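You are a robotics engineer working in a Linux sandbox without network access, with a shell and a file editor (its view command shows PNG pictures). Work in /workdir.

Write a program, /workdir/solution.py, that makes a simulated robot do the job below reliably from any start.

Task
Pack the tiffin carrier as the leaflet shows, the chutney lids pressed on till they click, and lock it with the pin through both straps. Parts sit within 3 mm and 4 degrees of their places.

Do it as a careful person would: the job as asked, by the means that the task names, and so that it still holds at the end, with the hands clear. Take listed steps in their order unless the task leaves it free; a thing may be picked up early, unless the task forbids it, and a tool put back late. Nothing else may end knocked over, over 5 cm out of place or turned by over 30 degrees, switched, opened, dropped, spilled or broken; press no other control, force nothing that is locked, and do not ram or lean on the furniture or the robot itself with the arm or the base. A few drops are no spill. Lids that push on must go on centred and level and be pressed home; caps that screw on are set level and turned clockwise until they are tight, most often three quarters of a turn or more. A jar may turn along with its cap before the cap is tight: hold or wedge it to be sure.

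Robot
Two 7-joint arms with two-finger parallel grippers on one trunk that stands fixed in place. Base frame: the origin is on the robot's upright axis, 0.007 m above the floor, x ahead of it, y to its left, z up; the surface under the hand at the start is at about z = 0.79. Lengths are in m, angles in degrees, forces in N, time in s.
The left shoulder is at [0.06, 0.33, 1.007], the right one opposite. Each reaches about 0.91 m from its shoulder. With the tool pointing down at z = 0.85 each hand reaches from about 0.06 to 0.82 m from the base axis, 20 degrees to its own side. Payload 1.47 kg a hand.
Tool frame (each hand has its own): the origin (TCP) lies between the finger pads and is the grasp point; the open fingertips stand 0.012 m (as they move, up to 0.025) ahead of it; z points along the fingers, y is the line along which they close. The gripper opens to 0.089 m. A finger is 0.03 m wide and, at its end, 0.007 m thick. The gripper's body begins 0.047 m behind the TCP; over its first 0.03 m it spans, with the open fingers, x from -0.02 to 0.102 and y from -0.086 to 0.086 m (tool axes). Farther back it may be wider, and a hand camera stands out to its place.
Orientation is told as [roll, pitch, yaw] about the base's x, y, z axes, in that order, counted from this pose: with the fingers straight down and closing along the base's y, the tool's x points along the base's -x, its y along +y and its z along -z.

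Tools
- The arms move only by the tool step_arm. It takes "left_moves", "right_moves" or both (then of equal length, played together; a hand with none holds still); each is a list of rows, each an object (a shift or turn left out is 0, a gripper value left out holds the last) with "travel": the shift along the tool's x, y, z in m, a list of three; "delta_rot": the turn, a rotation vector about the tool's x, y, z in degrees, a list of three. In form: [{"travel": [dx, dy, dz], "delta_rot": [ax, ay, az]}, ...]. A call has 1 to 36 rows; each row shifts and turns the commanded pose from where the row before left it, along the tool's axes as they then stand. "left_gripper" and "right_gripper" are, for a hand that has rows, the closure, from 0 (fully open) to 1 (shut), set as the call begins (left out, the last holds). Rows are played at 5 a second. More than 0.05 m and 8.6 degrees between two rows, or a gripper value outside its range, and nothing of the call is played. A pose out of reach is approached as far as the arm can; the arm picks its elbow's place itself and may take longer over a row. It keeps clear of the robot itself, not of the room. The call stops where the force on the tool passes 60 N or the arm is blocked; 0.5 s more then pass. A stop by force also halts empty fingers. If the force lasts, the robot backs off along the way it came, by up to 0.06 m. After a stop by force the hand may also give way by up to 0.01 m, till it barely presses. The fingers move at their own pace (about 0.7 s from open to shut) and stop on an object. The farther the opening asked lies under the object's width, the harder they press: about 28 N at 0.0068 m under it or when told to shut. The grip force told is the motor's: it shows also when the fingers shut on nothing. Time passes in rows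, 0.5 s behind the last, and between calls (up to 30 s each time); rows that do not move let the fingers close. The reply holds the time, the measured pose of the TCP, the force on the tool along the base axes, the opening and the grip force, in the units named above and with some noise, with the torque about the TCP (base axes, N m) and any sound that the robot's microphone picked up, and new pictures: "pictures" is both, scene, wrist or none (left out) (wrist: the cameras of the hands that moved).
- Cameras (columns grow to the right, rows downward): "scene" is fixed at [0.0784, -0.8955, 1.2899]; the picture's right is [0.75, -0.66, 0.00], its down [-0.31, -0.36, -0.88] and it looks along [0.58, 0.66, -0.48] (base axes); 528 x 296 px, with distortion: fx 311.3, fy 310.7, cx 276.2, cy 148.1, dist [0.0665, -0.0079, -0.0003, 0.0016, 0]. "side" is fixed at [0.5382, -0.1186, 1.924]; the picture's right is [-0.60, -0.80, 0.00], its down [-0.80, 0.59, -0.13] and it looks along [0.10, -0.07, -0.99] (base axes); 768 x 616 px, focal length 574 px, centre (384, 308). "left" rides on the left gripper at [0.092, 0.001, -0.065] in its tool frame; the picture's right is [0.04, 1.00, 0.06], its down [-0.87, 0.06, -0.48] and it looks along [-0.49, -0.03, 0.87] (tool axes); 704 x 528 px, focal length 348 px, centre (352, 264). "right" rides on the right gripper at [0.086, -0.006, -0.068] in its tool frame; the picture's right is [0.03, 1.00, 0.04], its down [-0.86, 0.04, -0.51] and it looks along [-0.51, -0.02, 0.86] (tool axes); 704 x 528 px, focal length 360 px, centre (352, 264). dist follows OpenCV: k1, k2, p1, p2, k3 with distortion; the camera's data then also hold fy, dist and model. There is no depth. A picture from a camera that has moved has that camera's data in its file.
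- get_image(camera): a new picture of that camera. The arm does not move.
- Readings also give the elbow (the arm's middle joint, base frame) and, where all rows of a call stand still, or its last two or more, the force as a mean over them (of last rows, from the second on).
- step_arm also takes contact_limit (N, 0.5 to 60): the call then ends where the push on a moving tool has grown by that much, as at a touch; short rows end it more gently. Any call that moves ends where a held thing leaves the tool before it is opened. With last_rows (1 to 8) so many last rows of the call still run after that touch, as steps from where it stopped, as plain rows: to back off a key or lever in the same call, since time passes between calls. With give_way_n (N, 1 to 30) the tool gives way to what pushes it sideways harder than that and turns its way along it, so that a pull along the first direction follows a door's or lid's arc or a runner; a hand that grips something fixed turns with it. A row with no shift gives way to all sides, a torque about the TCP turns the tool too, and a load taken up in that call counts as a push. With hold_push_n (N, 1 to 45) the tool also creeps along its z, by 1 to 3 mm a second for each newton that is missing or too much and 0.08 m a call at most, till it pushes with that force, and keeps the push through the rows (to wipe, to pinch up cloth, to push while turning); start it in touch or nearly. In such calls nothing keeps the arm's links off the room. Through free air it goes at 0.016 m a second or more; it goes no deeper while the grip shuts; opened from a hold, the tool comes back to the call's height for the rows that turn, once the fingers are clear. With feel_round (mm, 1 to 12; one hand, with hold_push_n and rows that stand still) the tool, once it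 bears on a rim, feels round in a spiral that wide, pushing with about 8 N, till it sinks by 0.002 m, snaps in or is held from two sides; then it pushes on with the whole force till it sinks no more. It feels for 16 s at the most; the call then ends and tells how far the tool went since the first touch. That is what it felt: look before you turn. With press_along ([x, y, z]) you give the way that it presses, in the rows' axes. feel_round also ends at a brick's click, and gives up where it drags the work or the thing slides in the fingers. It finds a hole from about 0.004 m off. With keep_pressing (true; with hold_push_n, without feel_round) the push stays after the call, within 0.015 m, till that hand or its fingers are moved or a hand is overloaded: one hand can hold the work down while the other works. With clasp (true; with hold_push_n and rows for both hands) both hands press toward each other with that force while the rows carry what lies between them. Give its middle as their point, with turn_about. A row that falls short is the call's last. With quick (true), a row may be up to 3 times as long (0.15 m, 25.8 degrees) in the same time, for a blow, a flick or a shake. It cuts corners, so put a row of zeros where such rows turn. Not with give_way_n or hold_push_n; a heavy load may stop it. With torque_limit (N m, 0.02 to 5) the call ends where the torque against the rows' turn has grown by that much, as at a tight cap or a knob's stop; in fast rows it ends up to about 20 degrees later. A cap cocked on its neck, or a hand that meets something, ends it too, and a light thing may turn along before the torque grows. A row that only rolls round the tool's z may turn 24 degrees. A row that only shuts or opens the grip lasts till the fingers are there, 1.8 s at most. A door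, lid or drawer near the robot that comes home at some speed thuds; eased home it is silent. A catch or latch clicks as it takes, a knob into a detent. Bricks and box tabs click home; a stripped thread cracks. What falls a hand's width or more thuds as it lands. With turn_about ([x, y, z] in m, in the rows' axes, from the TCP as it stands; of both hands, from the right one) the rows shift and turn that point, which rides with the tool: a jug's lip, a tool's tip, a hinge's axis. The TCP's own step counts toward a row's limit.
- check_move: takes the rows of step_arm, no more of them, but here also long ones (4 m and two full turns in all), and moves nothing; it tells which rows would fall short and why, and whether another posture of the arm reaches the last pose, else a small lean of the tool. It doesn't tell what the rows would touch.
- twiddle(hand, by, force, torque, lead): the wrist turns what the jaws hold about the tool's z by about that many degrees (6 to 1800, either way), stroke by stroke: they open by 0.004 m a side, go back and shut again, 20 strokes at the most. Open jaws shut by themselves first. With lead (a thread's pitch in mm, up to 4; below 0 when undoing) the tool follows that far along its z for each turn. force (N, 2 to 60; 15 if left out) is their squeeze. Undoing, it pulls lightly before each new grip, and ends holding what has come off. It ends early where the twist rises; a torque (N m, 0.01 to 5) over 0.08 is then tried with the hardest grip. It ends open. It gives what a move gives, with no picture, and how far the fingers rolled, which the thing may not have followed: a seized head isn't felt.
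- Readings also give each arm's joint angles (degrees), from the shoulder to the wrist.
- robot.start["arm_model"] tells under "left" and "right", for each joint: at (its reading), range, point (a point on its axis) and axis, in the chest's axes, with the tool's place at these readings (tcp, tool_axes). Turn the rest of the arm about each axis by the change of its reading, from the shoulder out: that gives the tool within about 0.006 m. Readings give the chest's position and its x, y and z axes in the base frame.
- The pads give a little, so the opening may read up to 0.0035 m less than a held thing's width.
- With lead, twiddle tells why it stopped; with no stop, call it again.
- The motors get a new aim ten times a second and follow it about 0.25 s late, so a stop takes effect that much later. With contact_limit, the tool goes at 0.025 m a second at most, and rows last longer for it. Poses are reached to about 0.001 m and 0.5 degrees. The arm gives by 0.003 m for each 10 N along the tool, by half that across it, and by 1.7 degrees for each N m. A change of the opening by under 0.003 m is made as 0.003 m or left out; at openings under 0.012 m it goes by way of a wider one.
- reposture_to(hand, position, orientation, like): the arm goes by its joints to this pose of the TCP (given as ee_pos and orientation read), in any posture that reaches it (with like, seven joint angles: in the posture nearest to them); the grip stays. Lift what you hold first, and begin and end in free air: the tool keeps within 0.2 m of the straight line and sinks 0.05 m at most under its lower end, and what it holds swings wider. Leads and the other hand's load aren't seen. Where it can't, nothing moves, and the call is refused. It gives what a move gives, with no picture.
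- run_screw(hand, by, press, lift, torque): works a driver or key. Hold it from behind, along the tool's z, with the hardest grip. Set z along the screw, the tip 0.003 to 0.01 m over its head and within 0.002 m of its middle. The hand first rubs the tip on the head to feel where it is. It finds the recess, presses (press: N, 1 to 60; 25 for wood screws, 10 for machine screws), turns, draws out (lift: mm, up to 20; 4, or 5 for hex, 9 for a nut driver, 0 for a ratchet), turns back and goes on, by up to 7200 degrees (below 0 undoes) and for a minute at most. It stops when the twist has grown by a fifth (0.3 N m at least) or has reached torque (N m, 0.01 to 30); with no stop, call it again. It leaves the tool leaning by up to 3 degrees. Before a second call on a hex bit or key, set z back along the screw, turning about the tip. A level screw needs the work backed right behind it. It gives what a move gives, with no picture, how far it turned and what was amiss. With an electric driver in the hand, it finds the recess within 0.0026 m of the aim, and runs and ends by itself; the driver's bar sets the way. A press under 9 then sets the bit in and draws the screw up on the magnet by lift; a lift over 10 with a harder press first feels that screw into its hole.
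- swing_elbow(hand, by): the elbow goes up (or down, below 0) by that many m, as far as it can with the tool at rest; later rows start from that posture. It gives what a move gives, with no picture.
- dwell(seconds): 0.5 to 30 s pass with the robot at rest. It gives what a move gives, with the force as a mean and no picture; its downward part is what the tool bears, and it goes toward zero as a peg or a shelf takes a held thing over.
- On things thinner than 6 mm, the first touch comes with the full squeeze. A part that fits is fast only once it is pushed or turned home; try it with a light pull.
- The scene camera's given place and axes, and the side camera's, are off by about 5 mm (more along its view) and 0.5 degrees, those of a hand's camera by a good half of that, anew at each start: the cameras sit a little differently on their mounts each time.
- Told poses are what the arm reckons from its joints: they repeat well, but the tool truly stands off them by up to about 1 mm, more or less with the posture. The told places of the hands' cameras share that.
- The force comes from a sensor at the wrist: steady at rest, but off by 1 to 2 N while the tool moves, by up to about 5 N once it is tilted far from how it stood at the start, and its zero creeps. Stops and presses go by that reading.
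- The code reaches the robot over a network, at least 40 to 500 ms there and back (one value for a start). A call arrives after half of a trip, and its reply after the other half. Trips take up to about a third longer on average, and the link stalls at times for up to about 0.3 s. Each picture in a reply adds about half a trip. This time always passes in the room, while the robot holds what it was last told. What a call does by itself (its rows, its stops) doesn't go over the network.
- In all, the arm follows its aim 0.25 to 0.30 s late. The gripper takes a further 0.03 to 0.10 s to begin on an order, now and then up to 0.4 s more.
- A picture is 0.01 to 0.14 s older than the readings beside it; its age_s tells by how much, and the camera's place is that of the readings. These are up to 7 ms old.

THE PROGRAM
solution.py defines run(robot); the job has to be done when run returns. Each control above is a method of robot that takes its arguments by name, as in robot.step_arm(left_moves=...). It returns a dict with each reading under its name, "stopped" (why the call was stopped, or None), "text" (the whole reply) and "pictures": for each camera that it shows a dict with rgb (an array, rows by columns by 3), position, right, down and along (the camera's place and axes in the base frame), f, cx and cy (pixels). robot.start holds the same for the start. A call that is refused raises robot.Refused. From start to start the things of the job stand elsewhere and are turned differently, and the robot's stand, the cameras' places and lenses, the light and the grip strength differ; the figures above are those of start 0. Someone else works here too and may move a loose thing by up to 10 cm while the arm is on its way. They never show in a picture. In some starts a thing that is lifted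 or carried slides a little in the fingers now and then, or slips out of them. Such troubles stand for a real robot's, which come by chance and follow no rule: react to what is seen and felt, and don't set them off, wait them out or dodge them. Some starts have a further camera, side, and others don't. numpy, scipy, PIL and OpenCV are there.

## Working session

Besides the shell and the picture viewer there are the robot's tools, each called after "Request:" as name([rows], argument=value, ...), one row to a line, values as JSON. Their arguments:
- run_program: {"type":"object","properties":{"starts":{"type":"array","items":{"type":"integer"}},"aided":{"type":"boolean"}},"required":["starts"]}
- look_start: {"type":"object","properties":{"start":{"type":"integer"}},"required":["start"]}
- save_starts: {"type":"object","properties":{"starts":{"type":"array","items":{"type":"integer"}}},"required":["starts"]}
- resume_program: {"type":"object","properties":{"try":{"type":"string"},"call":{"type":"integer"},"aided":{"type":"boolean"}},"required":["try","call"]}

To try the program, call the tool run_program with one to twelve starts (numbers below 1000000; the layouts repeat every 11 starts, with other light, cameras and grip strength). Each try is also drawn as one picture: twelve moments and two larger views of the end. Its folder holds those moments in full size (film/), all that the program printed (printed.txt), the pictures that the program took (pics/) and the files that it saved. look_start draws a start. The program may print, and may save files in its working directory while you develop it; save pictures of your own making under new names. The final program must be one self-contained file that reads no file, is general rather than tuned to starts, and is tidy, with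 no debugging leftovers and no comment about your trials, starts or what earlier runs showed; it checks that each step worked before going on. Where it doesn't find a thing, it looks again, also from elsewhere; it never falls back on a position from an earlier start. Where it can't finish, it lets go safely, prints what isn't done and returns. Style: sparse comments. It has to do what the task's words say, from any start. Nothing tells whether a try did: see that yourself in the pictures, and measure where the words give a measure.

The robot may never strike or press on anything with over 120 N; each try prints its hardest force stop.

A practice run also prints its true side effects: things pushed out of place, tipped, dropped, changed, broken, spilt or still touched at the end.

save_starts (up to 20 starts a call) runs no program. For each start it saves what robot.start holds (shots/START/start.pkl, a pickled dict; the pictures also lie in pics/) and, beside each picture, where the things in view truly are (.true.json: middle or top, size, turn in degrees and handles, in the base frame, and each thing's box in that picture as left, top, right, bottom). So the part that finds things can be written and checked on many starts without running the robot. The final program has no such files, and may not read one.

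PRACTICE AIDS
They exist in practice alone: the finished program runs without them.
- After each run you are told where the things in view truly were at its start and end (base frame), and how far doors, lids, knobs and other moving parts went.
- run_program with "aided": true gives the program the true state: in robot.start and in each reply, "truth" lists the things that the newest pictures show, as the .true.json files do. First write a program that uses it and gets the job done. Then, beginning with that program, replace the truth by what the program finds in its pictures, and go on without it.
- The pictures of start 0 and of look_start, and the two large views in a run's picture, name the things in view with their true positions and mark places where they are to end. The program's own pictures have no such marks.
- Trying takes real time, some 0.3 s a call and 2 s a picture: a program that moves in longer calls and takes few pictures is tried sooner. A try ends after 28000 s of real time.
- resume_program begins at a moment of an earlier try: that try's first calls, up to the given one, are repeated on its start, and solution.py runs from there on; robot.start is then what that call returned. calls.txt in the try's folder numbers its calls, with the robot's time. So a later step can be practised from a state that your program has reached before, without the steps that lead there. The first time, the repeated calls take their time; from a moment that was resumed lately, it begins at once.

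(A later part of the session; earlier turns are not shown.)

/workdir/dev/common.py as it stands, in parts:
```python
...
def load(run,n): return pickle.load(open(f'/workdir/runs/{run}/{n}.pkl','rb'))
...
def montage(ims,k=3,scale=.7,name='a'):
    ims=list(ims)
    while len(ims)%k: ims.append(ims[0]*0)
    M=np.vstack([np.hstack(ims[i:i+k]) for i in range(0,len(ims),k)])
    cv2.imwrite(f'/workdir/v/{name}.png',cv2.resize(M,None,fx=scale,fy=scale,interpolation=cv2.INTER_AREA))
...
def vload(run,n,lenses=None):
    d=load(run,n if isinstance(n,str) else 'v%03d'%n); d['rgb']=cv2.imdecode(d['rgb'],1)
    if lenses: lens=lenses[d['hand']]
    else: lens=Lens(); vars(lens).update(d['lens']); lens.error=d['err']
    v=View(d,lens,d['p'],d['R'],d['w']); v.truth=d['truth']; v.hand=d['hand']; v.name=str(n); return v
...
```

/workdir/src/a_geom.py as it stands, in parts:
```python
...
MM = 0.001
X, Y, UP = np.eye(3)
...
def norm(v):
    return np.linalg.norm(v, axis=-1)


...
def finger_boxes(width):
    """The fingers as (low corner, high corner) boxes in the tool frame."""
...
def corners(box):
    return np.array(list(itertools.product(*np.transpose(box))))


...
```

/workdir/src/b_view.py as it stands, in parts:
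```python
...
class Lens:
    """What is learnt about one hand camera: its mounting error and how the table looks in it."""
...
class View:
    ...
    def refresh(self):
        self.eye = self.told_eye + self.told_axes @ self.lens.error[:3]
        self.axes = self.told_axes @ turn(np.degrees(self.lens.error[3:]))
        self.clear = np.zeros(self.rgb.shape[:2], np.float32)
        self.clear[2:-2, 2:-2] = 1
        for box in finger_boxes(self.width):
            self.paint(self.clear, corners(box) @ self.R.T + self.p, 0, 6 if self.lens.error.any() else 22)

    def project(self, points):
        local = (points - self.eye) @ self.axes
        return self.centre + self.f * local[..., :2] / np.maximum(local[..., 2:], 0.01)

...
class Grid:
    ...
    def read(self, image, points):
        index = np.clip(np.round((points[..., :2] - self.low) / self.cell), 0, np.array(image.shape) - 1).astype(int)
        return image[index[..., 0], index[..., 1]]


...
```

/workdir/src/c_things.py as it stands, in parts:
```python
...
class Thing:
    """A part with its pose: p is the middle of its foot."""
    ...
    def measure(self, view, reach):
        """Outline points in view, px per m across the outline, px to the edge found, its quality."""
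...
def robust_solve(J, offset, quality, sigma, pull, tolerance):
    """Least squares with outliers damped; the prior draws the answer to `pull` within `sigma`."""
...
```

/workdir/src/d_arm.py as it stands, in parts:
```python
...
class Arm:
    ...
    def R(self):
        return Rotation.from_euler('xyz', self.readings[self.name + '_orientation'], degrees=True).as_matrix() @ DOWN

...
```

```bash
cd /workdir && cat dev/dbg.py dev/dbg2.py dev/build.sh dev/l.sh dev/common.py dev/f.py dev/m.py dev/edit.py dev/t_strap.py
```

```text
import pickle as _pk, time as _time
_log = open('log.txt', 'w'); _n = [0, 0]
np.set_printoptions(precision=4, suppress=True, linewidth=200)
def LOG(*a): print(*a, file=_log, flush=True)
_look, _play, _note = Arm.look, Arm.play, Arm.note
def _dlook(self):
    v = _look(self); d = dict(self.readings['pictures'][self.name])
    v.truth = self.readings.get('truth'); v.name = 'v%03d' % _n[0]; _n[0] += 1
    d.update(truth=v.truth, hand=self.name, p=self.p, R=self.R, w=self.width, err=self.lens.error.copy(), lens=dict(vars(self.lens)))
    d['rgb'] = cv2.imencode('.png', d['rgb'])[1]
    _pk.dump(d, open(v.name + '.pkl', 'wb')); LOG('  [%d] look' % _n[1], v.name, self.name)
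    return v
def _dnote(self, reply):
    _n[1] += 1; _note(self, reply)
    odd = {k: v for k, v in reply.items() if not k.startswith(('left_', 'right_', 'chest', 'stopped')) and 'joints allow' not in k and k not in ('text', 't', 'truth', 'pictures', 'heard')}
    if odd: LOG('  ODD', odd, reply[self.name + '_joint angles'])
def _dplay(self, poses, width=None, rest=0, *a, **o):
    h0 = self.heard; r = 'RAISED'
    try:
        r = _play(self, poses, width, rest, *a, **o); return r
    finally:
        e = 'err %s %.1f' % (((self.p - poses[-1][0]) * 1e3).round(1), norm(turn_of(self.R @ poses[-1][1].T))) if poses else ''
        if 'pictures' not in o or r: LOG('  [%d] t%.0f %s n%d' % (_n[1], self.readings['t'], self.name[0], len(poses)), self.p, e, 'F', self.force.round(1), 'M', self.moment, 'w %.1f/%.1f' % (self.width * 1e3, self.squeeze), 'q7 %.0f' % self.readings[self.name + '_joint angles'][6], o.get('contact_limit', ''), 'TOUCH' if 'changed by as much' in (r or '') else (r or '')[:90], self.heard[len(h0):])
        if poses and not r and norm(self.p - poses[-1][0]) > .012 and not o.get('pressing'): LOG('  SHORT', self.readings['text'][:300].replace('\n', ' | '), self.readings[self.name + '_joint angles'])
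Arm.look, Arm.play, Arm.note = _dlook, _dplay, _dnote


_N = dict(tin='tiffin tin', lid='tiffin lid', frame='tiffin frame', cap='chutney pot lid', idli='idli', pin='locking pin', red='tomato chutney pot', green='mint chutney pot', dish='steel idli dish')
_H = dict(tin=22.25, lid=23, frame=55.25, cap=5.35, idli=9.85, pot=12, dish=9.6)
def _vs(t, v):
    if not getattr(v, 'truth', None) or t.kind == 'ring': return ''
    c = t.world([-72.5, 0, 0] if t.kind == 'pin' else [0, 0, _H[t.kind]])
    T = [u for u in v.truth if u['name'] == _N.get(t.kind) or (t.kind == 'pot' and u['name'].endswith('pot'))]
    if not T: return 'no truth'
    u = min(T, key=lambda u: norm(np.array(u['centre']) - c))
    return 'TRUTH d %s tilt %.1f/%s' % (((c - u['centre']) * 1e3).round(1), norm(swing(UP, t.R[:, 2])), u['tilt'])
_fit = Thing.fit; _mute = []
def _dfit(self, views, *a, **k):
    p, R = self.p, self.R; r = _fit(self, views, *a, **k)
    if _mute: _mute.append(round(r, 2)); return r
    if len(views) < 3 and not _mute: LOG('    fit', self.kind, self.cue, '%.2f' % r, 'moved', ((self.p - p) * 1e3).round(1), turn_of(self.R @ R.T).round(1), _vs(self, views[-1]), views[-1].name)
    _pk.dump(([v.name for v in views], dict(vars(self)), p, R, a, k), _fits); _fits.flush()
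    return r
Thing.fit = _dfit; _fits = open('fits.pkl', 'wb')
def _show(x):
    if isinstance(x, Thing): return x.kind
    if isinstance(x, Arm): return x.name
    if isinstance(x, Grasp): return 'tilt%.0f' % norm(facing_and_tilt(x.R)[1])
    if isinstance(x, (tuple, list)): return '(' + ' '.join(map(_show, x[:3])) + ')'
    if isinstance(x, np.ndarray): return str(x.round(4)) if x.ndim == 1 else ''
    if isinstance(x, float): return '%.4f' % x
    return str(x) if isinstance(x, (str, int, Exception)) else ''
def _trace(cls, name):
    f = getattr(cls, name)
    def g(self, *a, **k):
        LOG('>', name, '[%d]' % _n[1], *map(_show, a))
        try: r = f(self, *a, **k)
        except Snag as e:
            LOG('< SNAG', name, e); raise
        if _show(r): LOG('<', name, _show(r))
        return r
    setattr(cls, name, g)
for _c in (Hands, Packer):
    for _k, _f in list(vars(_c).items()):
        if callable(_f) and not isinstance(_f, staticmethod) and _k not in ('__init__', 'other', 'travel', 'withdraw', 'packed', 'loose', 'top', 'carrier_points', 'place_at', 'refit', 'view_of', 'check_load', 'locate_carrier', 'steps', 'strays', 'unpack', 'leave', 'sweep', 'set_down', 'shift_carrier', 'nearest_arm', 'take_for', 'move'): _trace(_c, _k)
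def _static(cls, name):
    f = getattr(cls, name)
    def g(*a, **k):
        r = f(*a, **k); LOG('<', name, _show(r)); return r
    setattr(cls, name, staticmethod(g))
_static(Hands, 'lower'); _static(Packer, 'press')
_cl = Hands.check_load
def _dcl(arm):
    t = arm.load; p, R = t.p, t.R; _mute.append(0)
    try: v = _cl(arm)
    finally: sh = _mute[1:]; _mute.clear()
    LOG('    load', t.kind, sh, 'moved(tool)', ((t.p - p) @ arm.R * 1e3).round(1), (turn_of(t.R @ R.T) @ arm.R).round(1), _vs(t, v), v.name)
    _pk.dump(([v.name], dict(vars(t)), p, R, (0,) * 4, {}), _fits); _fits.flush()
    return v
Hands.check_load = staticmethod(_dcl)
def SAVE(job, done):
    _pk.dump((dict(vars(job.scene), things=[vars(t) for t in job.scene.things], grid=None), [vars(a.lens) for a in job.arms], done), open('state%d.pkl' % _n[1], 'wb')); LOG('STATE', _n[1], done)
_steps = Packer.steps
RESUME = None
def _dsteps(self):
    skip = 0
    if RESUME:
        d, lenses, skip = _pk.load(open(RESUME, 'rb')); th = d.pop('things'); d.pop('grid'); vars(self.scene).update(d)
        for t in th:
            T = Thing(t['kind'], t['p'], t['scale']); vars(T).update(t); self.scene.things.append(T)
        for a, l in zip(self.arms, lenses): vars(a.lens).update(l); a.play([], rest=1); a.look()
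        self.calibrated = True; self.frame = (self.packed('frame') or [None])[0]
        for name in ('free_hands', 'look_round'):
            setattr(self, name, lambda *a, name=name: delattr(self, name))
    def wrapped(k, name, f):
        def g():
            if k >= STOP_AT: return
            SAVE(self, k); LOG('=====', name); f()
        return g
    return [(name, wrapped(k, name, f)) for k, (name, f) in enumerate(_steps(self))][skip:]
Packer.steps = _dsteps; STOP_AT = 99; MOST_SNAGS = 4
_run = run
def run(robot):
    import traceback
    try: _run(robot)
    except Exception: LOG(traceback.format_exc()); print(traceback.format_exc()[-300:])
#!/bin/sh
cd /workdir; cat src/[a-h]_*.py dev/dbg.py dev/dbg2.py > solution.py; for l in "$@"; do echo "$l" >> solution.py; done; python -m pyflakes solution.py 2>/dev/null | head; python -m py_compile solution.py
#!/bin/sh
# l.sh RUN from to : log lines between call numbers
awk -v a=$2 -v b=$3 '{ if (match($0,/\[[0-9]+\]/)) n=substr($0,RSTART+1,RLENGTH-2)+0; if (n>=a && n<=b) print }' /workdir/runs/$1/log.txt | sed 's/  */ /g; s/\[ /[/g; s/ \]/]/g; s/stopped in row [0-9]* ([a-z]* hand)://; s/in row [0-9]* ([a-z]* hand)://' | cut -c1-${4:-175}
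import glob,pickle,sys,time
for _f in sorted(glob.glob('/workdir/src/[a-y]_*.py')): exec(compile(open(_f).read(),_f,'exec'))
np.set_printoptions(precision=4,suppress=True,linewidth=200)
def load(run,n): return pickle.load(open(f'/workdir/runs/{run}/{n}.pkl','rb'))
def views_of(run,pat,lenses):
    out=[]
    for f in sorted(glob.glob(f'/workdir/runs/{run}/{pat}.pkl')):
        d=pickle.load(open(f,'rb')); v=View(d,lenses[d['hand']],d['p'],d['R'],d['w']); v.name=f.split('/')[-1][:-4]; v.truth=d['truth']; v.hand=d['hand']; out.append(v)
    return out
def setup(run):
    lenses={'left':Lens(),'right':Lens()}
    S=views_of(run,'s_*',lenses)
    for l in lenses.values(): l.learn_table([v for v in S if v.lens is l])
    return lenses,S
def montage(ims,k=3,scale=.7,name='a'):
    ims=list(ims)
    while len(ims)%k: ims.append(ims[0]*0)
    M=np.vstack([np.hstack(ims[i:i+k]) for i in range(0,len(ims),k)])
    cv2.imwrite(f'/workdir/v/{name}.png',cv2.resize(M,None,fx=scale,fy=scale,interpolation=cv2.INTER_AREA))
def bgr(v): return np.clip(v.rgb[...,::-1],0,255).astype(np.uint8).copy()
NAME={'tin':'tiffin tin','lid':'tiffin lid','frame':'tiffin frame','cap':'chutney pot lid','idli':'idli','pin':'locking pin'}
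def calibrated(k):
    run=f'007_start{k}'; lenses,S=setup(run); T=load(run,'truth'); C=views_of(run,'c_*',lenses)
    fr=T['tiffin frame'][0]; z0=fr['foot_top_z'][0]; s=fr['size'][0]/.128
    tr=[(n,t) for n in ('tin','lid','frame') for t in T[NAME[n]]]
    rings=[Thing('ring',np.r_[t['centre'][:2],z0+s*MM*PROFILE[n][0][1]],s) for n,t in tr]
    calibrate(S+C,rings)
    s=np.mean([r.scale*59/PROFILE[n][0][0] for r,(n,t) in zip(rings,tr)])
    z0=np.mean([r.p[2]-s*MM*PROFILE[n][0][1] for r,(n,t) in zip(rings,tr)])
    return lenses,S,C,views_of(run,'h_*',lenses),T,z0,s
def draw(im,v,th,col=(0,255,255),zoom=1,org=(0,0)):
    for (P,_,_),cue in th.outlines(v):
        for u in v.project(th.world(P)): cv2.circle(im,tuple((((u-org+.5)*zoom-.5)*16).astype(int)),12,col,-1,cv2.LINE_AA,4)
    return im
def zoomed(v,ths,half=None,size=480):
    uv=np.concatenate([v.project(th.world(P)) for th in ths for (P,_,_),_ in th.outlines(v)]); uv=np.clip(uv,0,[703,527])
    c=((uv.min(0)+uv.max(0))/2).round(); half=half or int((uv.max(0)-uv.min(0)).max()*.55+8)
    im=cv2.resize(cv2.getRectSubPix(bgr(v),(2*half,2*half),(c[0]-.5,c[1]-.5)),(size,size),interpolation=cv2.INTER_CUBIC)
    for th in ths: draw(im,v,th,(255,0,255),size/2/half,c-half)
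    return im
def vload(run,n,lenses=None):
    d=load(run,n if isinstance(n,str) else 'v%03d'%n); d['rgb']=cv2.imdecode(d['rgb'],1)
    if lenses: lens=lenses[d['hand']]
    else: lens=Lens(); vars(lens).update(d['lens']); lens.error=d['err']
    v=View(d,lens,d['p'],d['R'],d['w']); v.truth=d['truth']; v.hand=d['hand']; v.name=str(n); return v
def survey_views(k):
    lenses={'left':Lens(),'right':Lens()}
    S=[vload(f'008_start{k}',i,lenses) for i in range(8)]
    for l in lenses.values(): l.learn_table([v for v in S if v.lens is l])
    return lenses,S,load(f'007_start{k%11}','truth')
def state_of(run,n):
    d,lenses,done=load(run,'state%d'%n); sc=Scene(); th=d.pop('things'); d.pop('grid'); vars(sc).update(d)
    for t in th:
        T=Thing(t['kind'],t['p'],t['scale']); t.pop('hull'); vars(T).update(t); sc.things.append(T)
    return sc
# usage: f.py run view[:kind] ...   overlays of the logged fits (magenta result, yellow prior)
exec(open('/workdir/dev/common.py').read())
def fits_of(run):
    F=[]
    with open(f'/workdir/runs/{run}/fits.pkl','rb') as f:
        try:
            while 1:
                names,d,p,R,a,k=pickle.load(f); t=Thing(d['kind'],d['p'],d['scale']); vars(t).update(d); F.append((names,t,p,R,a,k))
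        except EOFError: pass
    return F
if __name__=='__main__':
  ims=[]; run=None
  for arg in sys.argv[1:]:
    if 'start' in arg: run=arg; F=fits_of(run); continue
    n,*kind=arg.split(':'); v=vload(run,int(n)); fs=[f for f in F if len(f[0])<3 and 'v%03d'%int(n) in f[0] and (not kind or f[1].kind in kind)]
    if kind: im=zoomed(v,[f[1] for f in fs],size=528); im=np.hstack([im,im[:,:176]*0])
    else:
        im=bgr(v)
        for _,t,p,R,_,_ in fs:
            o=copy.copy(t); o.p,o.R=p,R; draw(im,v,o); draw(im,v,t,(255,0,255))
    cv2.putText(im,n,(5,25),0,.9,(0,255,255),2); ims.append(im)
  n=len(ims)
  if all(':' in a or 'start' in a for a in sys.argv[1:]): montage([i[:,:528] for i in ims],min(n,4) if n!=6 else 3,.66 if n>2 else 1)
  else: montage(ims,*((1,1) if n==1 else (2,1) if n==2 else (2,.85) if n<=4 else (3,.66) if n<=6 else (4,.5)))
exec(open('/workdir/dev/common.py').read())
run=sys.argv[1]; ims=[]
for n in sys.argv[2:]:
    im=cv2.imdecode(load(run,'v%03d'%int(n))['rgb'],1)[...,::-1].copy(); cv2.putText(im,n,(5,25),0,.9,(0,255,255),2); ims.append(im)
n=len(ims); montage(ims,*((1,1) if n==1 else (2,1) if n==2 else (2,.85) if n<=4 else (3,.66) if n<=6 else (4,.5)))
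def edit(p,*pairs):
    p='/workdir/'+p; s=open(p).read()
    for a,b in zip(pairs[::2],pairs[1::2]):
        assert s.count(a)==1,(p,a,s.count(a)); s=s.replace(a,b)
    open(p,'w').write(s)
def between(p,a,b,new):
    p='/workdir/'+p; s=open(p).read(); i=s.index(a); j=s.index(b,i) if b else len(s)
    open(p,'w').write(s[:i]+new+s[j:])
__name__='x'
exec(open('/workdir/dev/f.py').read())
def cases(runs):
    for run in runs:
        F=fits_of(run); load=None
        for i,(names,t,p,R,a,k) in enumerate(F):
            if len(a)==4: load=(names[0],t)
            if t.kind=='frame' and t.filled and len(names)==1 and F[i-1][1].kind in('tin','lid'):
                v=vload(run,names[0])
                if load and load[0]==names[0]: v.hide(load[1])
                top=F[i-1][1]; tf=[u for u in v.truth if u['name']=='tiffin frame']; tt=[u for u in v.truth if u['name']=='tiffin '+top.kind]
                if not tf or not tt: continue
                tt=min(tt,key=lambda u:norm(np.array(u['centre'])-top.world(UP*22)))
                prior=copy.copy(t); prior.p,prior.R=p,R
                yield run,v,t,prior,top,(np.array(tf[0]['centre'])-tt['centre'])*FLAT,tf[0]['yaw']
def find_straps(frame,top,views):
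    best=[]
    for yaw in (0,-3,3,-6,6,-9,9):
      for side in (0,-2,2):
        twin=copy.copy(frame); twin.R=turn(UP*yaw)@frame.R; twin.p=top.p*FLAT+UP*frame.p[2]+twin.R[:,1]*side*MM
        best.append((twin.fit(views,2,(2,3,0),(0,0,4))-abs(yaw)/200-abs(side)/100,twin))
    return max(best,key=lambda b:b[0])
rows=[]
for run,v,t,prior,top,d,yaw in cases(sys.argv[1:]):
    t0=time.time(); sh,n=find_straps(prior,top,[v])
    e=lambda u:np.r_[((u.p-top.p-d)@t.R*1e3)[:2],wrap(u.yaw-yaw)]
    rows.append(np.r_[e(t),e(n),sh,(d@t.R*1e3)[:2],len(n.measure(v,.001)[0])])
    if abs(rows[-1][:6]).max()>1.6: print(run[4:],v.name,rows[-1].round(1),yaw)
rows=np.array(rows); print(len(rows),np.sqrt((rows**2).mean(0)).round(2),rows[:,6].min(),time.time()-t0)
```

```bash
cd /workdir && ls runs | tail -8; for r in 012_start0 012_start4 012_start6; do echo == $r; grep -n "SNAG\|ODD\|SHORT\|=====\|STATE" runs/$r/log.txt | grep -v STATE | cut -c1-200 | head -50; done
```

```text
009_start4
010_start0
010_start4
010_start6
011_start4
012_start0
012_start4
012_start6
== 012_start0
82:===== the frame
85:===== the lower tin
151:===== idli 1
188:===== idli 2
225:===== idli 3
262:===== the upper tin
276:< SNAG fetch the tin slipped out of the fingers
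277:< SNAG pack the tin slipped out of the fingers
303:===== the upper tin
343:===== the red pot
401:===== the green pot
438:===== the lid of the red pot
477:< SNAG cap_pot the cap of the red pot does not click
513:===== the lid of the red pot
552:< SNAG cap_pot the cap of the red pot does not click
== 012_start4
82:===== the frame
85:===== the lower tin
96:< SNAG pick the fingers missed the tin
97:< SNAG fetch the fingers missed the tin
98:< SNAG pack the fingers missed the tin
123:===== the lower tin
163:===== idli 1
222:===== idli 2
281:===== idli 3
315:< SNAG inspect the carrier is not where it was
316:< SNAG pack the carrier is not where it was
317:< SNAG pack_idli the carrier is not where it was
343:===== idli 3
398:===== the upper tin
400:< SNAG pack no tin is to be seen
== 012_start6
82:===== the frame
85:===== the lower tin
125:===== idli 1
163:===== idli 2
177:< SNAG fetch the idli slipped out of the fingers
178:< SNAG pack the idli slipped out of the fingers
179:< SNAG pack_idli the idli slipped out of the fingers
205:===== idli 2
243:===== idli 3
280:===== the upper tin
320:===== the red pot
402:===== the green pot
439:===== the lid of the red pot
535:===== the lid of the green pot
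584:===== the lid
659:===== the pin
```

```bash
cd /workdir && cl() { sed -n "$2,$3p" runs/$1/log.txt | sed 's/  */ /g; s/\[ /[/g; s/ \]/]/g' | cut -c1-170; }; cl 012_start4 85 97; echo ...; cl 012_start4 300 316; echo; cl 012_start0 452 477
```

```text
===== the lower tin
> pack [66] tin [0. 0. 4.4] 118
> fetch [66] (tin tin) 0.1288
> pick [66] tin (right tilt0 ([0.5747 -0.2388 0.7085] )) 0.0120
 [67] t177 r n12 [0.5746 -0.3002 0.8701] err [-0.1 0.5 0.4] 0.3 F [0.4 -0.2 -0.3] M [0.04 0.04 0.] w 22.8/0.0 q7 24 
 [68] look v020 right
 fit tin solid 1.00 moved [0.6 -0.6 0.] [0. 0. 0.] TRUTH d [-0.2 -0.3 -0.2] tilt 0.0/0 v020
 [69] t180 r n6 [0.575 -0.3 0.8049] err [0.2 0.3 0.2] 0.3 F [0.4 0.1 -0.2] M [-0.01 0.05 0.] w 22.8/0.1 q7 30 
 [70] t182 r n2 [0.5752 -0.3008 0.7601] err [0.4 -0.5 0.4] 0.3 F [0.1 0. 0.3] M [0.02 0.02 0.01] w 22.8/0.1 q7 32 3 
 [71] t183 r n0 [0.5752 -0.3009 0.7601] F [0.1 -0.1 0.2] M [0.03 0.01 0.01] w 0.0/23.0 q7 32 
 [72] t184 r n0 [0.5752 -0.3009 0.7601] F [0.1 -0.1 0.2] M [0.02 0.03 0.01] w 22.8/0.1 q7 32 
< SNAG pick the fingers missed the tin
< SNAG fetch the fingers missed the tin
...
 [185] t476 l n10 [0.5777 -0.0233 0.807] err [0.4 0. -0.9] 0.4 F [0.9 0. -0.8] M [-0.05 0.09 -0.01] w 46.2/6.5 q7 -61 
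 [186] look v048 left
 load idli [0.96, 0.98, 0.8] moved(tool) [0.1 -0.3 0.2] [-0. -0. 0.] TRUTH d [-2.4 -3.8 -1.5] tilt 0.2/1 v048
 [187] t478 l n1 [0.5773 -0.0225 0.8078] err [0.1 0.6 -0.4] 0.3 F [0.7 0.1 -0.7] M [-0.04 0.1 -0.01] w 46.2/6.3 q7 -60 
< fetch (left )
 [188] t481 l n2 [0.5765 -0.0233 0.7524] err [-0.7 -0.2 -0.1] 0.3 F [0.5 0.3 -0.2] M [-0.06 0.06 0.] w 46.2/6.3 q7 -60 2.5 
 [189] t482 l n1 [0.5764 -0.0233 0.7521] err [-0.8 -0.2 -0.4] 0.3 F [0.6 0.3 -0.3] M [-0.06 0.08 0.] w 46.2/5.8 q7 -60 
 [190] t483 l n3 [0.5776 -0.0235 0.7473] err [0.4 -0.4 -0.3] 0.3 F [0.8 0.1 -0.3] M [-0.04 0.12 -0.02] w 46.2/5.9 q7 -60 2.5 
< lower -0.0008
 [191] t484 l n0 [0.5777 -0.0234 0.7474] F [0.7 0.1 -0.1] M [-0.05 0.09 -0.02] w 52.0/0.1 q7 -61 
 [192] t485 l n3 [0.5775 -0.0235 0.7919] err [-0.2 -0.1 -0.5] 0.3 F [0.5 0.2 -0.3] M [-0.06 0.07 0.] w 52.0/0.0 q7 -60 
> inspect [192] idli 
 [193] t488 l n9 [0.5922 0.0701 0.8905] err [0.3 0.6 -0.9] 0.3 F [0.4 0.4 -0.] M [-0.04 0.06 0.] w 52.0/0.0 q7 -67 
 [194] look v049 left
 fit tin solid 0.46 moved [-0.5 -0.2 0.] [0. 0. 0.] TRUTH d [-3.2 -2. -0.4] tilt 0.0/0 v049
< SNAG inspect the carrier is not where it was
< SNAG pack the carrier is not where it was

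 load cap [0.98, 0.7, 0.77] moved(tool) [0.3 0.5 -0.6] [0. -0.4 0.] TRUTH d [0.7 -1.1 -0.4] tilt 0.3/0 v065
 fit tin solid 0.69 moved [-1.3 -0.8 0.] [0. 0. 0.] TRUTH d [0.1 -0.5 -2.4] tilt 0.0/0 v065
 fit frame solid 0.83 moved [-0.1 -0.1 0.] [0. 0. 0.1] TRUTH d [-0.6 -0.2 -0.7] tilt 0.0/0 v065
 [265] t701 r n12 [0.6222 -0.0024 0.9701] err [0.9 -1.2 -0.2] 0.1 F [0.2 0.1 0.1] M [-0.01 0.04 0.] w 64.8/27.6 q7 57 
 [266] look v066 right
 load cap [0.95, 0.68, 0.75] moved(tool) [0. -0.2 -0.2] [0. -0.3 0.] TRUTH d [-0.2 -0.6 -0.1] tilt 0.4/0 v066
 [267] t704 r n1 [0.6213 -0.0017 0.9704] err [0.2 -0.4 0.2] 0.4 F [0.1 0.1 0.3] M [-0.02 0. 0.] w 64.8/27.7 q7 57 
< fetch (right )
 fit pot red 0.94 moved [-0. -0.1 0.] [0. 0. 0.] TRUTH d [-0.2 -0.6 -1.5] tilt 0.0/0 v066
 [268] t707 r n2 [0.6211 -0.0008 0.9094] err [-0. 0.5 -0.1] 0.1 F [0. -0.2 0.3] M [0.01 -0.01 0.] w 64.8/28.2 q7 61 2.5 
 [269] t708 r n1 [0.6212 -0.0009 0.9097] err [0.1 0.4 0.2] 0.1 F [0.1 -0.3 0.5] M [0.03 0. 0.01] w 64.8/27.7 q7 61 
 [270] t711 r n11 [0.6215 -0.001 0.8977] err [0.4 0.3 9.5] 0.1 F [0. 0.1 1.1] M [-0.01 0.02 0.] w 64.8/27.9 q7 61 2.5 TOUCH 
< lower 0.0025
 [271] t712 r n1 [0.6214 -0.001 0.8977] err [-0.1 0. 3.] 0.1 F [0.6 0.2 4.6] M [-0.01 0.04 0.] w 64.8/27.6 q7 61 
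 [272] t713 r n1 [0.6216 -0.0005 0.8975] err [-0. 0.5 5.8] 0.2 F [-1.1 -1.2 8.7] M [-0.06 0.07 -0.01] w 64.8/27.8 q7 61 
 [273] t714 r n1 [0.6218 -0.0003 0.8974] err [0.3 1.2 8.7] 0.4 F [-2.4 -1.6 12.8] M [-0.08 0.08 0.] w 64.8/28.0 q7 61 
 [274] t715 r n1 [0.6218 -0.0003 0.8974] err [0.6 1.9 11.7] 0.5 F [-2.1 -1.4 16.6] M [-0.15 0.04 -0.01] w 64.8/28.0 q7 61 
 [275] t716 r n1 [0.6217 -0.0003 0.8973] err [0.8 2.6 14.6] 0.9 F [-1. -0.7 20.1] M [-0.17 -0.01 -0.01] w 64.8/27.9 q7 61 
 [276] t718 r n1 [0.6216 -0.0004 0.8972] err [0.9 3.2 17.5] 1.1 F [0.2 0.1 22.2] M [-0.14 -0.05 0.] w 64.8/28.1 q7 62 
 [277] t719 r n1 [0.6218 -0.0003 0.897] err [1.2 3.9 20.3] 1.4 F [-2.3 -1. 25.8] M [-0.08 -0.05 0.] w 64.8/27.6 q7 62 
 [278] t720 r n1 [0.6221 -0.0003 0.8944] err [1.8 4.6 20.7] 1.5 F [-1.2 0.1 26.1] M [-0.03 -0.07 0.01] w 64.8/27.9 q7 62 
 [279] t721 r n1 [0.6205 -0.0028 0.8828] err [0.8 2.8 12.1] 0.9 F [-0.1 0.6 15.2] M [0.01 -0.01 0.] w 64.8/26.8 q7 62 
 [280] t722 r n1 [0.6208 -0.0026 0.8829] err [0.1 1.2 6.2] 0.6 F [-1.2 -0.8 8.5] M [0.09 -0.08 0.] w 64.8/27.0 q7 62 
 [281] t723 r n1 [0.621 -0.0023 0.8832] err [-0.4 -0.1 0.5] 0.1 F [0.1 -0.1 1.5] M [0.01 -0.01 0.] w 64.5/26.1 q7 62 
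< press False
< SNAG cap_pot the cap of the red pot does not click
```

```bash
cd /workdir && cl() { sed -n "$2,$3p" runs/$1/log.txt | sed 's/  */ /g; s/\[ /[/g; s/ \]/]/g' | cut -c1-170; }; grep "TRUTH" runs/012_start4/log.txt | sed 's/  */ /g; s/\[ /[/g; s/ \]/]/g' | awk '{ $3=""; print }' | sed 's/moved.*TRUTH//' | cut -c1-70 | head -70 | paste - - ; python dev/m.py 012_start4 49 50 51 52 53 54 55 56
```

```text
fit tin  0.77  d [1. -1.9 -0.2] tilt 0.0/0 v016	load tin  1.0, 0.97]  d [0.6 0.2 -1.3] tilt 0.7/1 v017
fit frame  0.93  d [0.1 0. -0.2] tilt 0.0/0 v018	load frame  0.94, 0.89]  d [0.1 0.5 -1.8] tilt 0.3/0 v019
fit tin  1.00  d [-0.2 -0.3 -0.2] tilt 0.0/0 v020	fit tin  1.00  d [0.3 0.3 -0.2] tilt 0.0/0 v029
load tin  0.21, 0.2]  d [-0.1 -0.5 0.5] tilt 0.2/0 v030	fit frame  0.90  d [-0.3 0.7 -0.2] tilt 0.0/0 v030
fit frame  0.90  d [-0.3 0.7 -0.2] tilt 0.0/0 v030	load tin  0.62, 0.61]  d [0.3 0.8 -1.] tilt 0.4/0 v031
fit tin  0.88  d [-0.3 0.2 -0.4] tilt 0.0/0 v032	fit frame  0.97  d [-0.1 0.5 -0.2] tilt 0.0/0 v032
fit tin  0.77  d [-0.4 0.2 -0.9] tilt 0.1/0 v033	fit idli  leaf 1.00  d [0.6 -1.3 0.3] tilt 0.0/0 v034
load idli  0.89, 0.31]  d [2. -0.6 -0.3] tilt 0.3/1 v035	fit tin  0.58  d [0.1 -0.9 -0.4] tilt 0.0/0 v035
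fit frame  0.88  d [-0.1 -0. -0.2] tilt 0.0/0 v035	load idli  0.94, 0.32]  d [1.3 -0.4 -1.4] tilt 0.3/0 v036
fit tin  0.83  d [0. -0.2 -0.4] tilt 0.0/0 v037	fit frame  0.87  d [0.6 1. -0.2] tilt 0.0/0 v037
fit idli  0.86  d [-0.1 -0.1 0.4] tilt 0.0/0 v037	fit idli  0.68  d [1.4 -0.3 0.4] tilt 0.0/0 v038
fit tin  0.83  d [0.4 -0.5 -0.4] tilt 0.0/0 v039	fit frame  0.85  d [0.9 0.7 -0.2] tilt 0.0/0 v039
fit idli  0.97  d [1.1 -0.8 0.4] tilt 0.0/0 v039	fit idli  leaf 0.72  d [2. -1.8 0.3] tilt 0.0/0 v040
load idli  0.74, 0.28]  d [2.7 -2.3 0.3] tilt 0.8/0 v041	fit tin  0.64  d [-0.1 -1.3 -0.4] tilt 0.0/0 v041
fit frame  0.76  d [-0.8 0.6 -0.2] tilt 0.0/0 v041	load idli  0.4, 0.28]  d [2.7 -3. 0.5] tilt 0.1/1 v042
fit tin  0.85  d [-0.1 -0.5 -0.4] tilt 0.0/0 v043	fit frame  0.84  d [0.4 -0. -0.2] tilt 0.0/0 v043
fit idli  0.74  d [-0.3 0.1 0.4] tilt 0.0/0 v043	fit idli  0.86  d [0.2 1.3 0.4] tilt 0.0/0 v044
fit tin  0.88  d [-0.1 0.5 -0.4] tilt 0.0/0 v045	fit frame  0.94  d [-0.2 1.1 -0.2] tilt 0.0/0 v045
fit idli  0.99  d [-0.5 0.3 0.4] tilt 0.0/0 v045	fit idli  leaf 0.74  d [1. -2. 0.3] tilt 0.0/0 v046
load idli  0.9, 0.76]  d [-1.7 -3.7 -1.6] tilt 0.2/1 v047	fit tin  0.50  d [-0.7 -1.3 -0.4] tilt 0.0/0 v047
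fit frame  0.73  d [-1.3 -0.7 -0.2] tilt 0.0/0 v047	load idli  0.98, 0.8]  d [-2.4 -3.8 -1.5] tilt 0.2/1 v048
fit tin  0.46  d [-3.2 -2. -0.4] tilt 0.0/0 v049	fit tin  0.88  d [-0.4 0.5 -0.4] tilt 0.0/0 v058
fit frame  0.98  d [-0. 1.1 -0.2] tilt 0.0/0 v058	fit idli  1.00  d [-0.4 0.1 0.4] tilt 0.0/0 v058
fit idli  0.58  d [-1.1 -2.4 0.4] tilt 0.0/0 v059	fit tin  0.88  d [-0.1 -0.9 -0.4] tilt 0.0/0 v060
fit frame  0.86  d [-0.2 -1. -0.2] tilt 0.0/0 v060	fit idli  0.94  d [0.9 -0.9 0.4] tilt 0.0/0 v060
fit idli  0.65  d [-0.2 -2.2 0.4] tilt 0.0/0 v061	fit tin  0.89  d [-0.3 -0.7 -0.4] tilt 0.0/0 v062
fit frame  0.86  d [-0.4 -1.1 -0.2] tilt 0.0/0 v062	fit idli  0.94  d [0.4 -1. 0.4] tilt 0.0/0 v062
```

View /workdir/v/a.png

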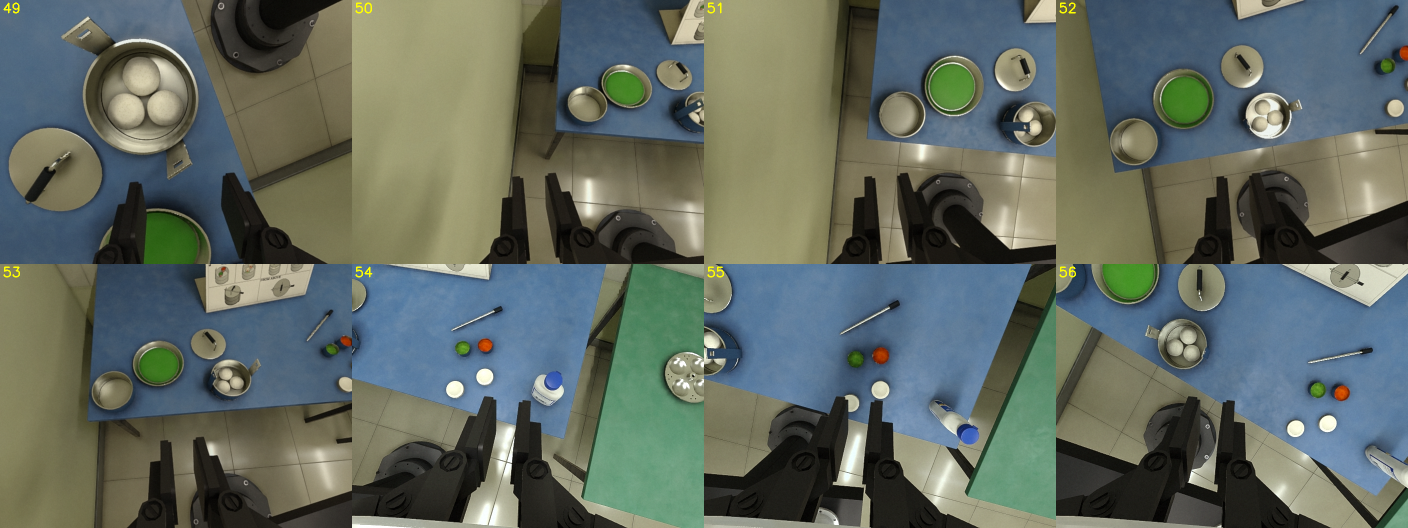

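```bash
cd /workdir && python dev/f.py 012_start4 49:tin 47:tin 48:idli 42:idli 40:idli 46:idli 59:idli 61:idli
```

```text
(no output)
```

View /workdir/v/a.png

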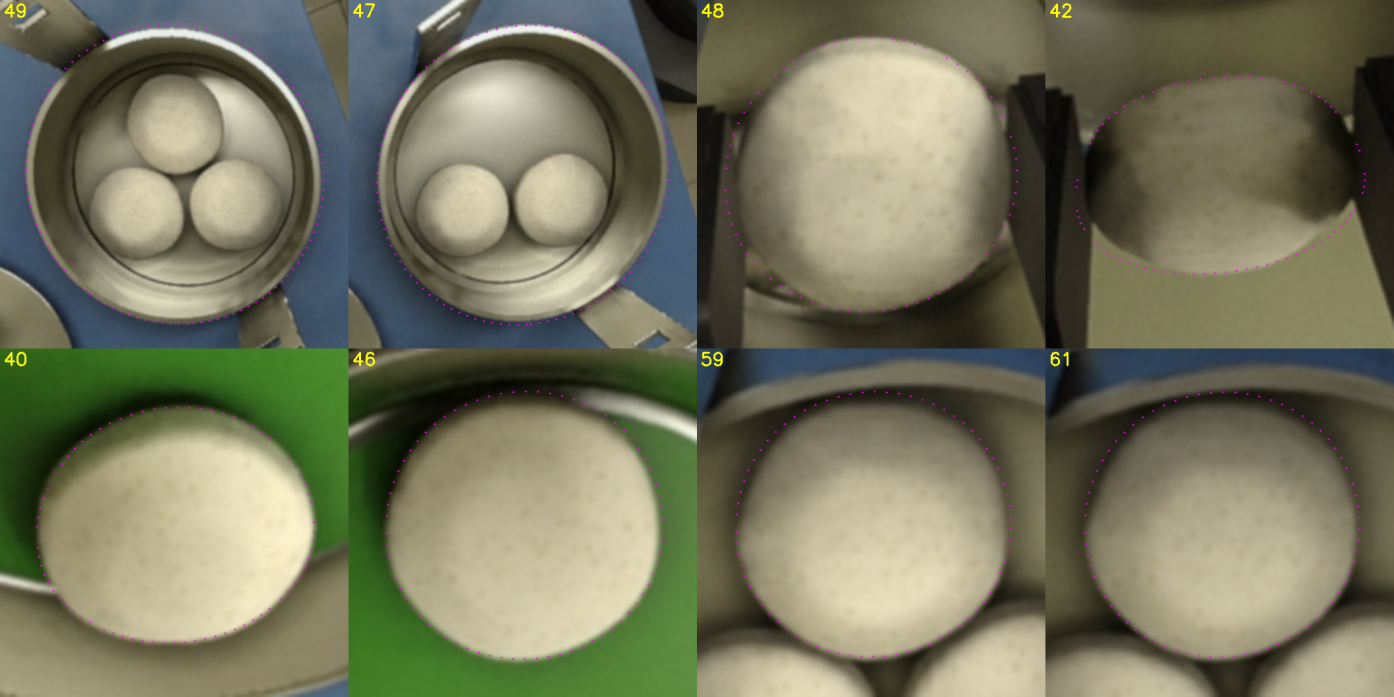

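```bash
cd /workdir && cat > dev/t_lens.py <<'EOF'
exec(open('/workdir/dev/common.py').read())
import os
def true_lens(run, hand):
    """lens error from all views with tins/lid at their true places"""
    V=[]
    for f in sorted(glob.glob(f'/workdir/runs/{run}/v*.pkl')):
        d=pickle.load(open(f,'rb'))
        if d['hand']==hand: V.append(int(f[-7:-4])); last=d
    lens=Lens(); vars(lens).update(last['lens']); est=last['err'].copy(); lens.error=est.copy()
    V=[vload(run,n,{hand:lens}) for n in V[:30]]
    pairs=[]
    for v in V:
        for u in v.truth or []:
            if u['name']=='tiffin tin' and u['tilt']<1:
                s=u['size'][0]/.118; t=Thing('tin',np.array(u['centre'])-UP*u['size'][2]/2,s)
                if norm(t.p-v.p)>.09: pairs.append((v,t))
    ds=0
    for reach in (6,4,3,2,2):
        rows=[]
        for v,t in pairs:
            P,g,o,q=t.measure(v,reach*MM); rows.append(np.c_[-g@v.axes,-np.cross(P-v.eye,g)@v.axes,np.sum(g*(P-t.p),1)/t.scale,o,q])
        rows=np.concatenate(rows); st=robust_solve(rows[:,:-2],rows[:,-2],rows[:,-1],np.r_[[.01]*3,[.02]*3,.001],np.r_[-lens.error,-ds],.7+reach/4)
        lens.error+=st[:6]; ds+=st[6]
        for v,t in pairs: t.scale+=st[6]
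        for v in V: v.refresh()
    return est,lens.error,ds
if __name__=='__main__':
  for run in sys.argv[1:]:
    for hand in('left','right'):
        e,t,ds=true_lens(run,hand); k=np.r_[[1e3]*3,[57.3]*3]
        print(run,hand[0],'est',(e*k).round(1),'true',(t*k).round(1),round(ds,4))
EOF
python dev/t_lens.py 012_start4 012_start0 012_start6 011_start4 010_start4 010_start0; ls runs | head -80 | tr '\n' ' '
```

```text
012_start4 l est [-1.1 -4.5 -6.5 -0.2 -0.3  0.1] true [-0.6 -3.1 -8.9 -0.1 -0.5 -0. ] 0.0042
012_start4 r est [ 3.4 -0.1 -0.7 -0.3  0.3  0.1] true [ 3.9  0.6 -1.7 -0.2  0.2  0.1] 0.0008
012_start0 l est [-2.1 -1.3 -2.   0.3 -0.2 -0.1] true [-1.6 -0.7 -2.9  0.3 -0.2 -0.1] 0.0004
012_start0 r est [-0.7  0.1 -2.9 -0.1  0.   0.1] true [-1.2  0.8 -3.2  0.   0.   0.1] -0.0022
012_start6 l est [-0.9 -1.5  3.1  0.  -0.3  0.1] true [-0.1 -0.1  2.5  0.2 -0.3  0. ] 0.0056
012_start6 r est [-1.3 -0.7  0.1  0.1  0.4  0.4] true [-0.7 -2.8  0.  -0.1  0.4  0.4] 0.0004
002_start7 003_start9 004_start9 005_start10 006_start10 007_start0 007_start1 007_start10 007_start2 007_start3 007_start4 007_start5 007_start6 007_start7 007_start8 007_start9 008_start11 008_start12 008_start13 008_start14 008_start15 008_start16 008_start17 008_start18 008_start19 008_start20 008_start21 009_start4 010_start0 010_start4 010_start6 011_start4 012_start0 012_start4 012_start6 Traceback (most recent call last):
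  File "/workdir/dev/t_lens.py", line 30, in <module>
    e,t,ds=true_lens(run,hand); k=np.r_[[1e3]*3,[57.3]*3]
           ~~~~~~~~~^^^^^^^^^^
  File "/workdir/dev/t_lens.py", line 9, in true_lens
    lens=Lens(); vars(lens).update(last['lens']); est=last['err'].copy(); lens.error=est.copy()
                                   ^^^^
UnboundLocalError: cannot access local variable 'last' where it is not associated with a value
```

```bash
cd /workdir && cat > dev/t_pad.py <<'EOF'
__name__='x'
exec(open('/workdir/dev/t_lens.py').read())
ims=[]
for run,n in(('012_start4',49),('012_start0',64)):
    v=vload(run,n); e,t,_=true_lens(run,v.hand); v.lens.error=t; v.refresh(); print(v.width,v.hand)
    Z=3; org=np.array([170,300]); im=cv2.resize(np.clip(bgr(v).astype(float)**.6*9,0,255).astype(np.uint8)[300:528,170:620],None,fx=Z,fy=Z,interpolation=cv2.INTER_CUBIC)
    for box in finger_boxes(v.width)[:2]:
        c=corners(box); uv=(v.project(c@v.R.T+v.p)-org+.5)*Z-.5
        for i,j in itertools.combinations(range(8),2):
            if (c[i]!=c[j]).sum()==1:
                for f in np.linspace(0,1,10): cv2.circle(im,tuple(((uv[i]*f+uv[j]*(1-f))*16).astype(int)),20,(255,0,255),-1,cv2.LINE_AA,4)
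    ims.append(im)
montage(ims,1,1)
EOF
python dev/t_pad.py
```

```text
0.052 left
0.0759 right
```

View /workdir/v/a.png

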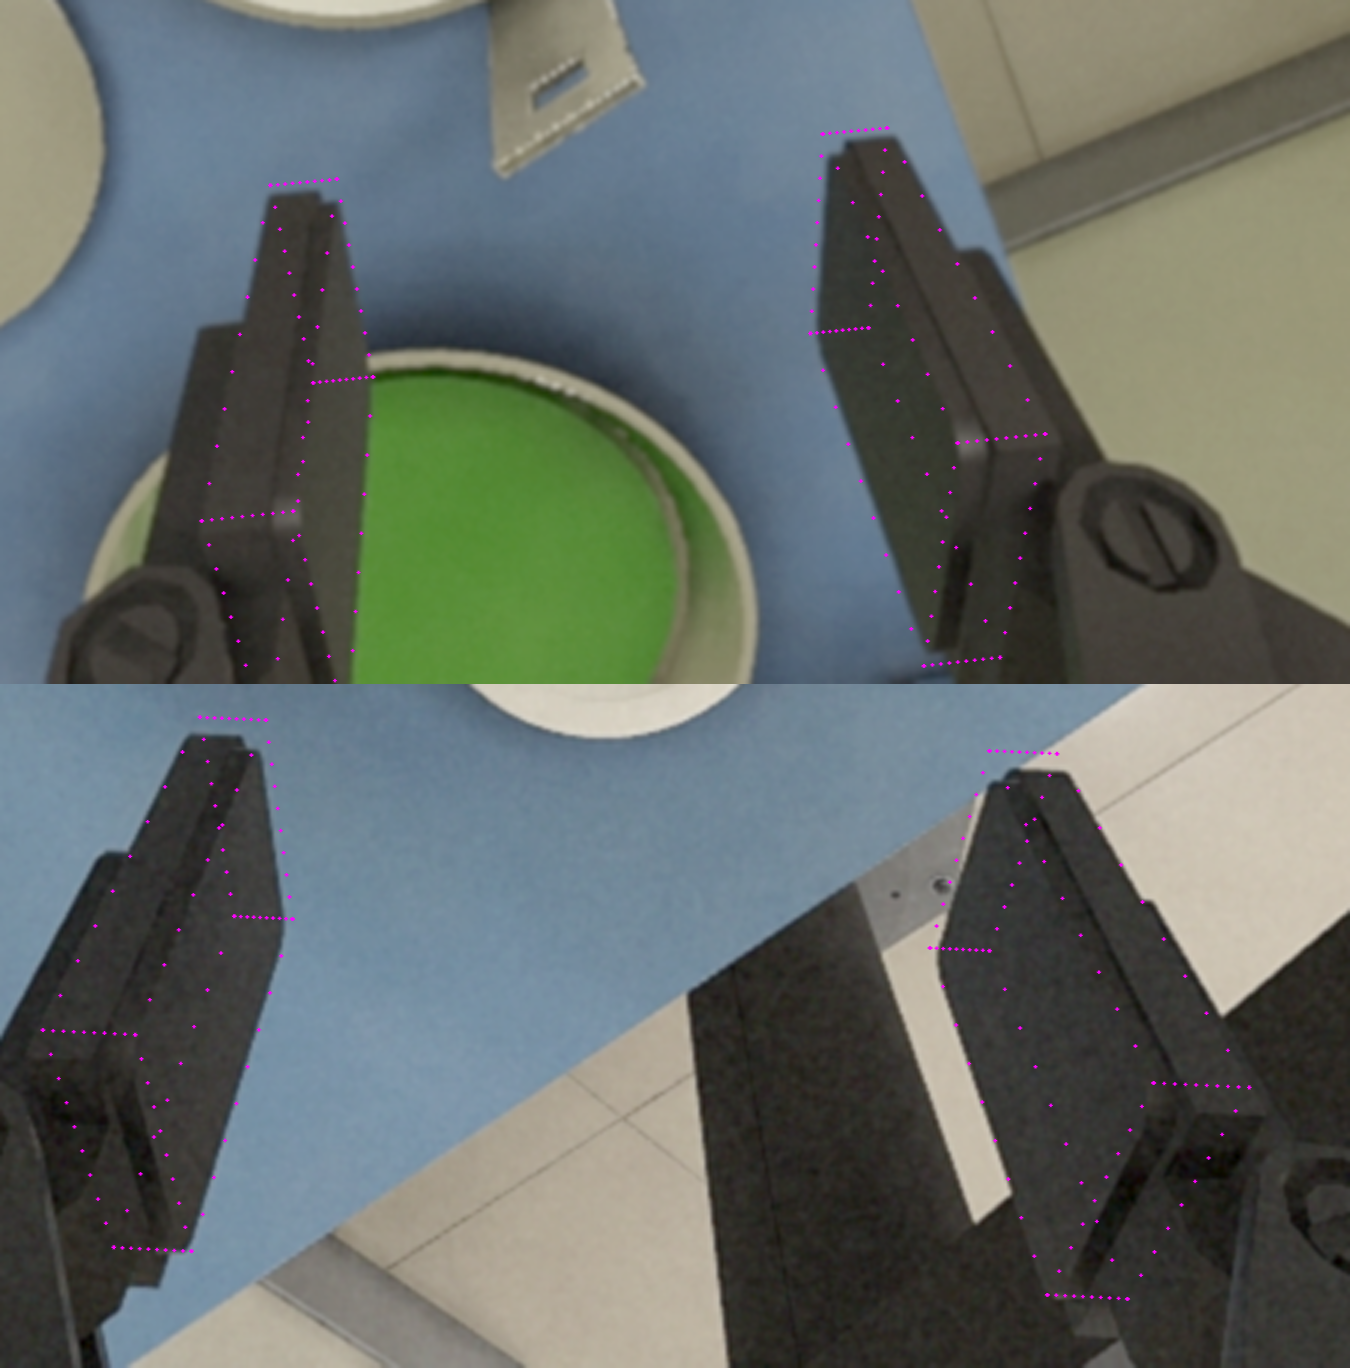

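```bash
cd /workdir && ls shots | tr '\n' ' '; ls runs/007_start3 | tr '\n' ' '; cat dev/t_cal.py; python - <<'EOF'
import pickle
d=pickle.load(open('/workdir/shots/3/start.pkl','rb')); print(list(d)); print({k:(v if k!='rgb' else v.shape) for k,v in d['pictures']['left'].items()})
EOF
```

```text
0 1 10 11 12 13 14 15 16 17 18 19 2 3 4 5 6 7 8 9 c_left0.pkl c_left1.pkl c_left2.pkl c_left3.pkl c_right0.pkl c_right1.pkl c_right2.pkl c_right3.pkl calls.txt film film.png h_chutney_pot_lid.pkl h_idli.pkl h_locking_pin.pkl h_mint_chutney_pot.pkl h_tiffin_frame.pkl h_tiffin_lid.pkl pics printed.txt s_left0.pkl s_left1.pkl s_left2.pkl s_right0.pkl s_right1.pkl s_right2.pkl solution.py truth.pkl exec(open('/workdir/dev/common.py').read())
out={}
for k in map(int,sys.argv[1:]):
    run=f'007_start{k}'; lenses,S=setup(run); T=load(run,'truth'); C=views_of(run,'c_*',lenses)
    fr=T['tiffin frame'][0]; z0=fr['foot_top_z'][0]; s=fr['size'][0]/.128
    rng=np.random.default_rng(k)
    tr=[(n,t) for n in ('tiffin tin','tiffin lid','tiffin frame') for t in T[n]]
    rings=[Thing('ring',np.r_[t['centre'][:2],z0+s*MM*{'tiffin tin':44,'tiffin lid':7,'tiffin frame':8}[n]]+rng.normal(0,.003,3),s) for n,t in tr]
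    t=time.time(); e=calibrate(S+C,rings)
    print(k,'res %.2f t %.1f'%(e,time.time()-t),*[(l.error*[1e3,1e3,1e3,57.3,57.3,57.3]).round(2) for l in lenses.values()])
    print('   ',' | '.join('%s %s h %.1f r %.2f'%(n[7:],((r.p[:2]-t['centre'][:2])*1e3).round(1),(r.p[2]-z0)/s*1e3,r.scale/s*59) for (n,t),r in zip(tr,rings)))
    out[k]={h:l.error for h,l in lenses.items()}
pickle.dump(out,open('/workdir/dev/cal.pkl','wb'))
['stopped', 'text', 't', 'left_ee_pos', 'left_orientation', 'left_wrist_force', 'left_moment', 'left_gripper_width', 'left_grasp_force', 'left_joint angles', 'left_elbow', 'right_ee_pos', 'right_orientation', 'right_wrist_force', 'right_moment', 'right_gripper_width', 'right_grasp_force', 'right_joint angles', 'right_elbow', 'chest position', 'chest axes', 'pictures', 'arm_model']
{'position': array([0.362 , 0.0753, 1.1941]), 'right': array([-0.0867,  0.9953, -0.0451]), 'down': array([0.8845, 0.0977, 0.4562]), 'along': array([ 4.585e-01, -3.000e-04, -8.888e-01]), 'f': 391.8, 'cx': 352.0, 'cy': 264.0, 'age_s': 0.018, 'rgb': (528, 704, 3)}
```

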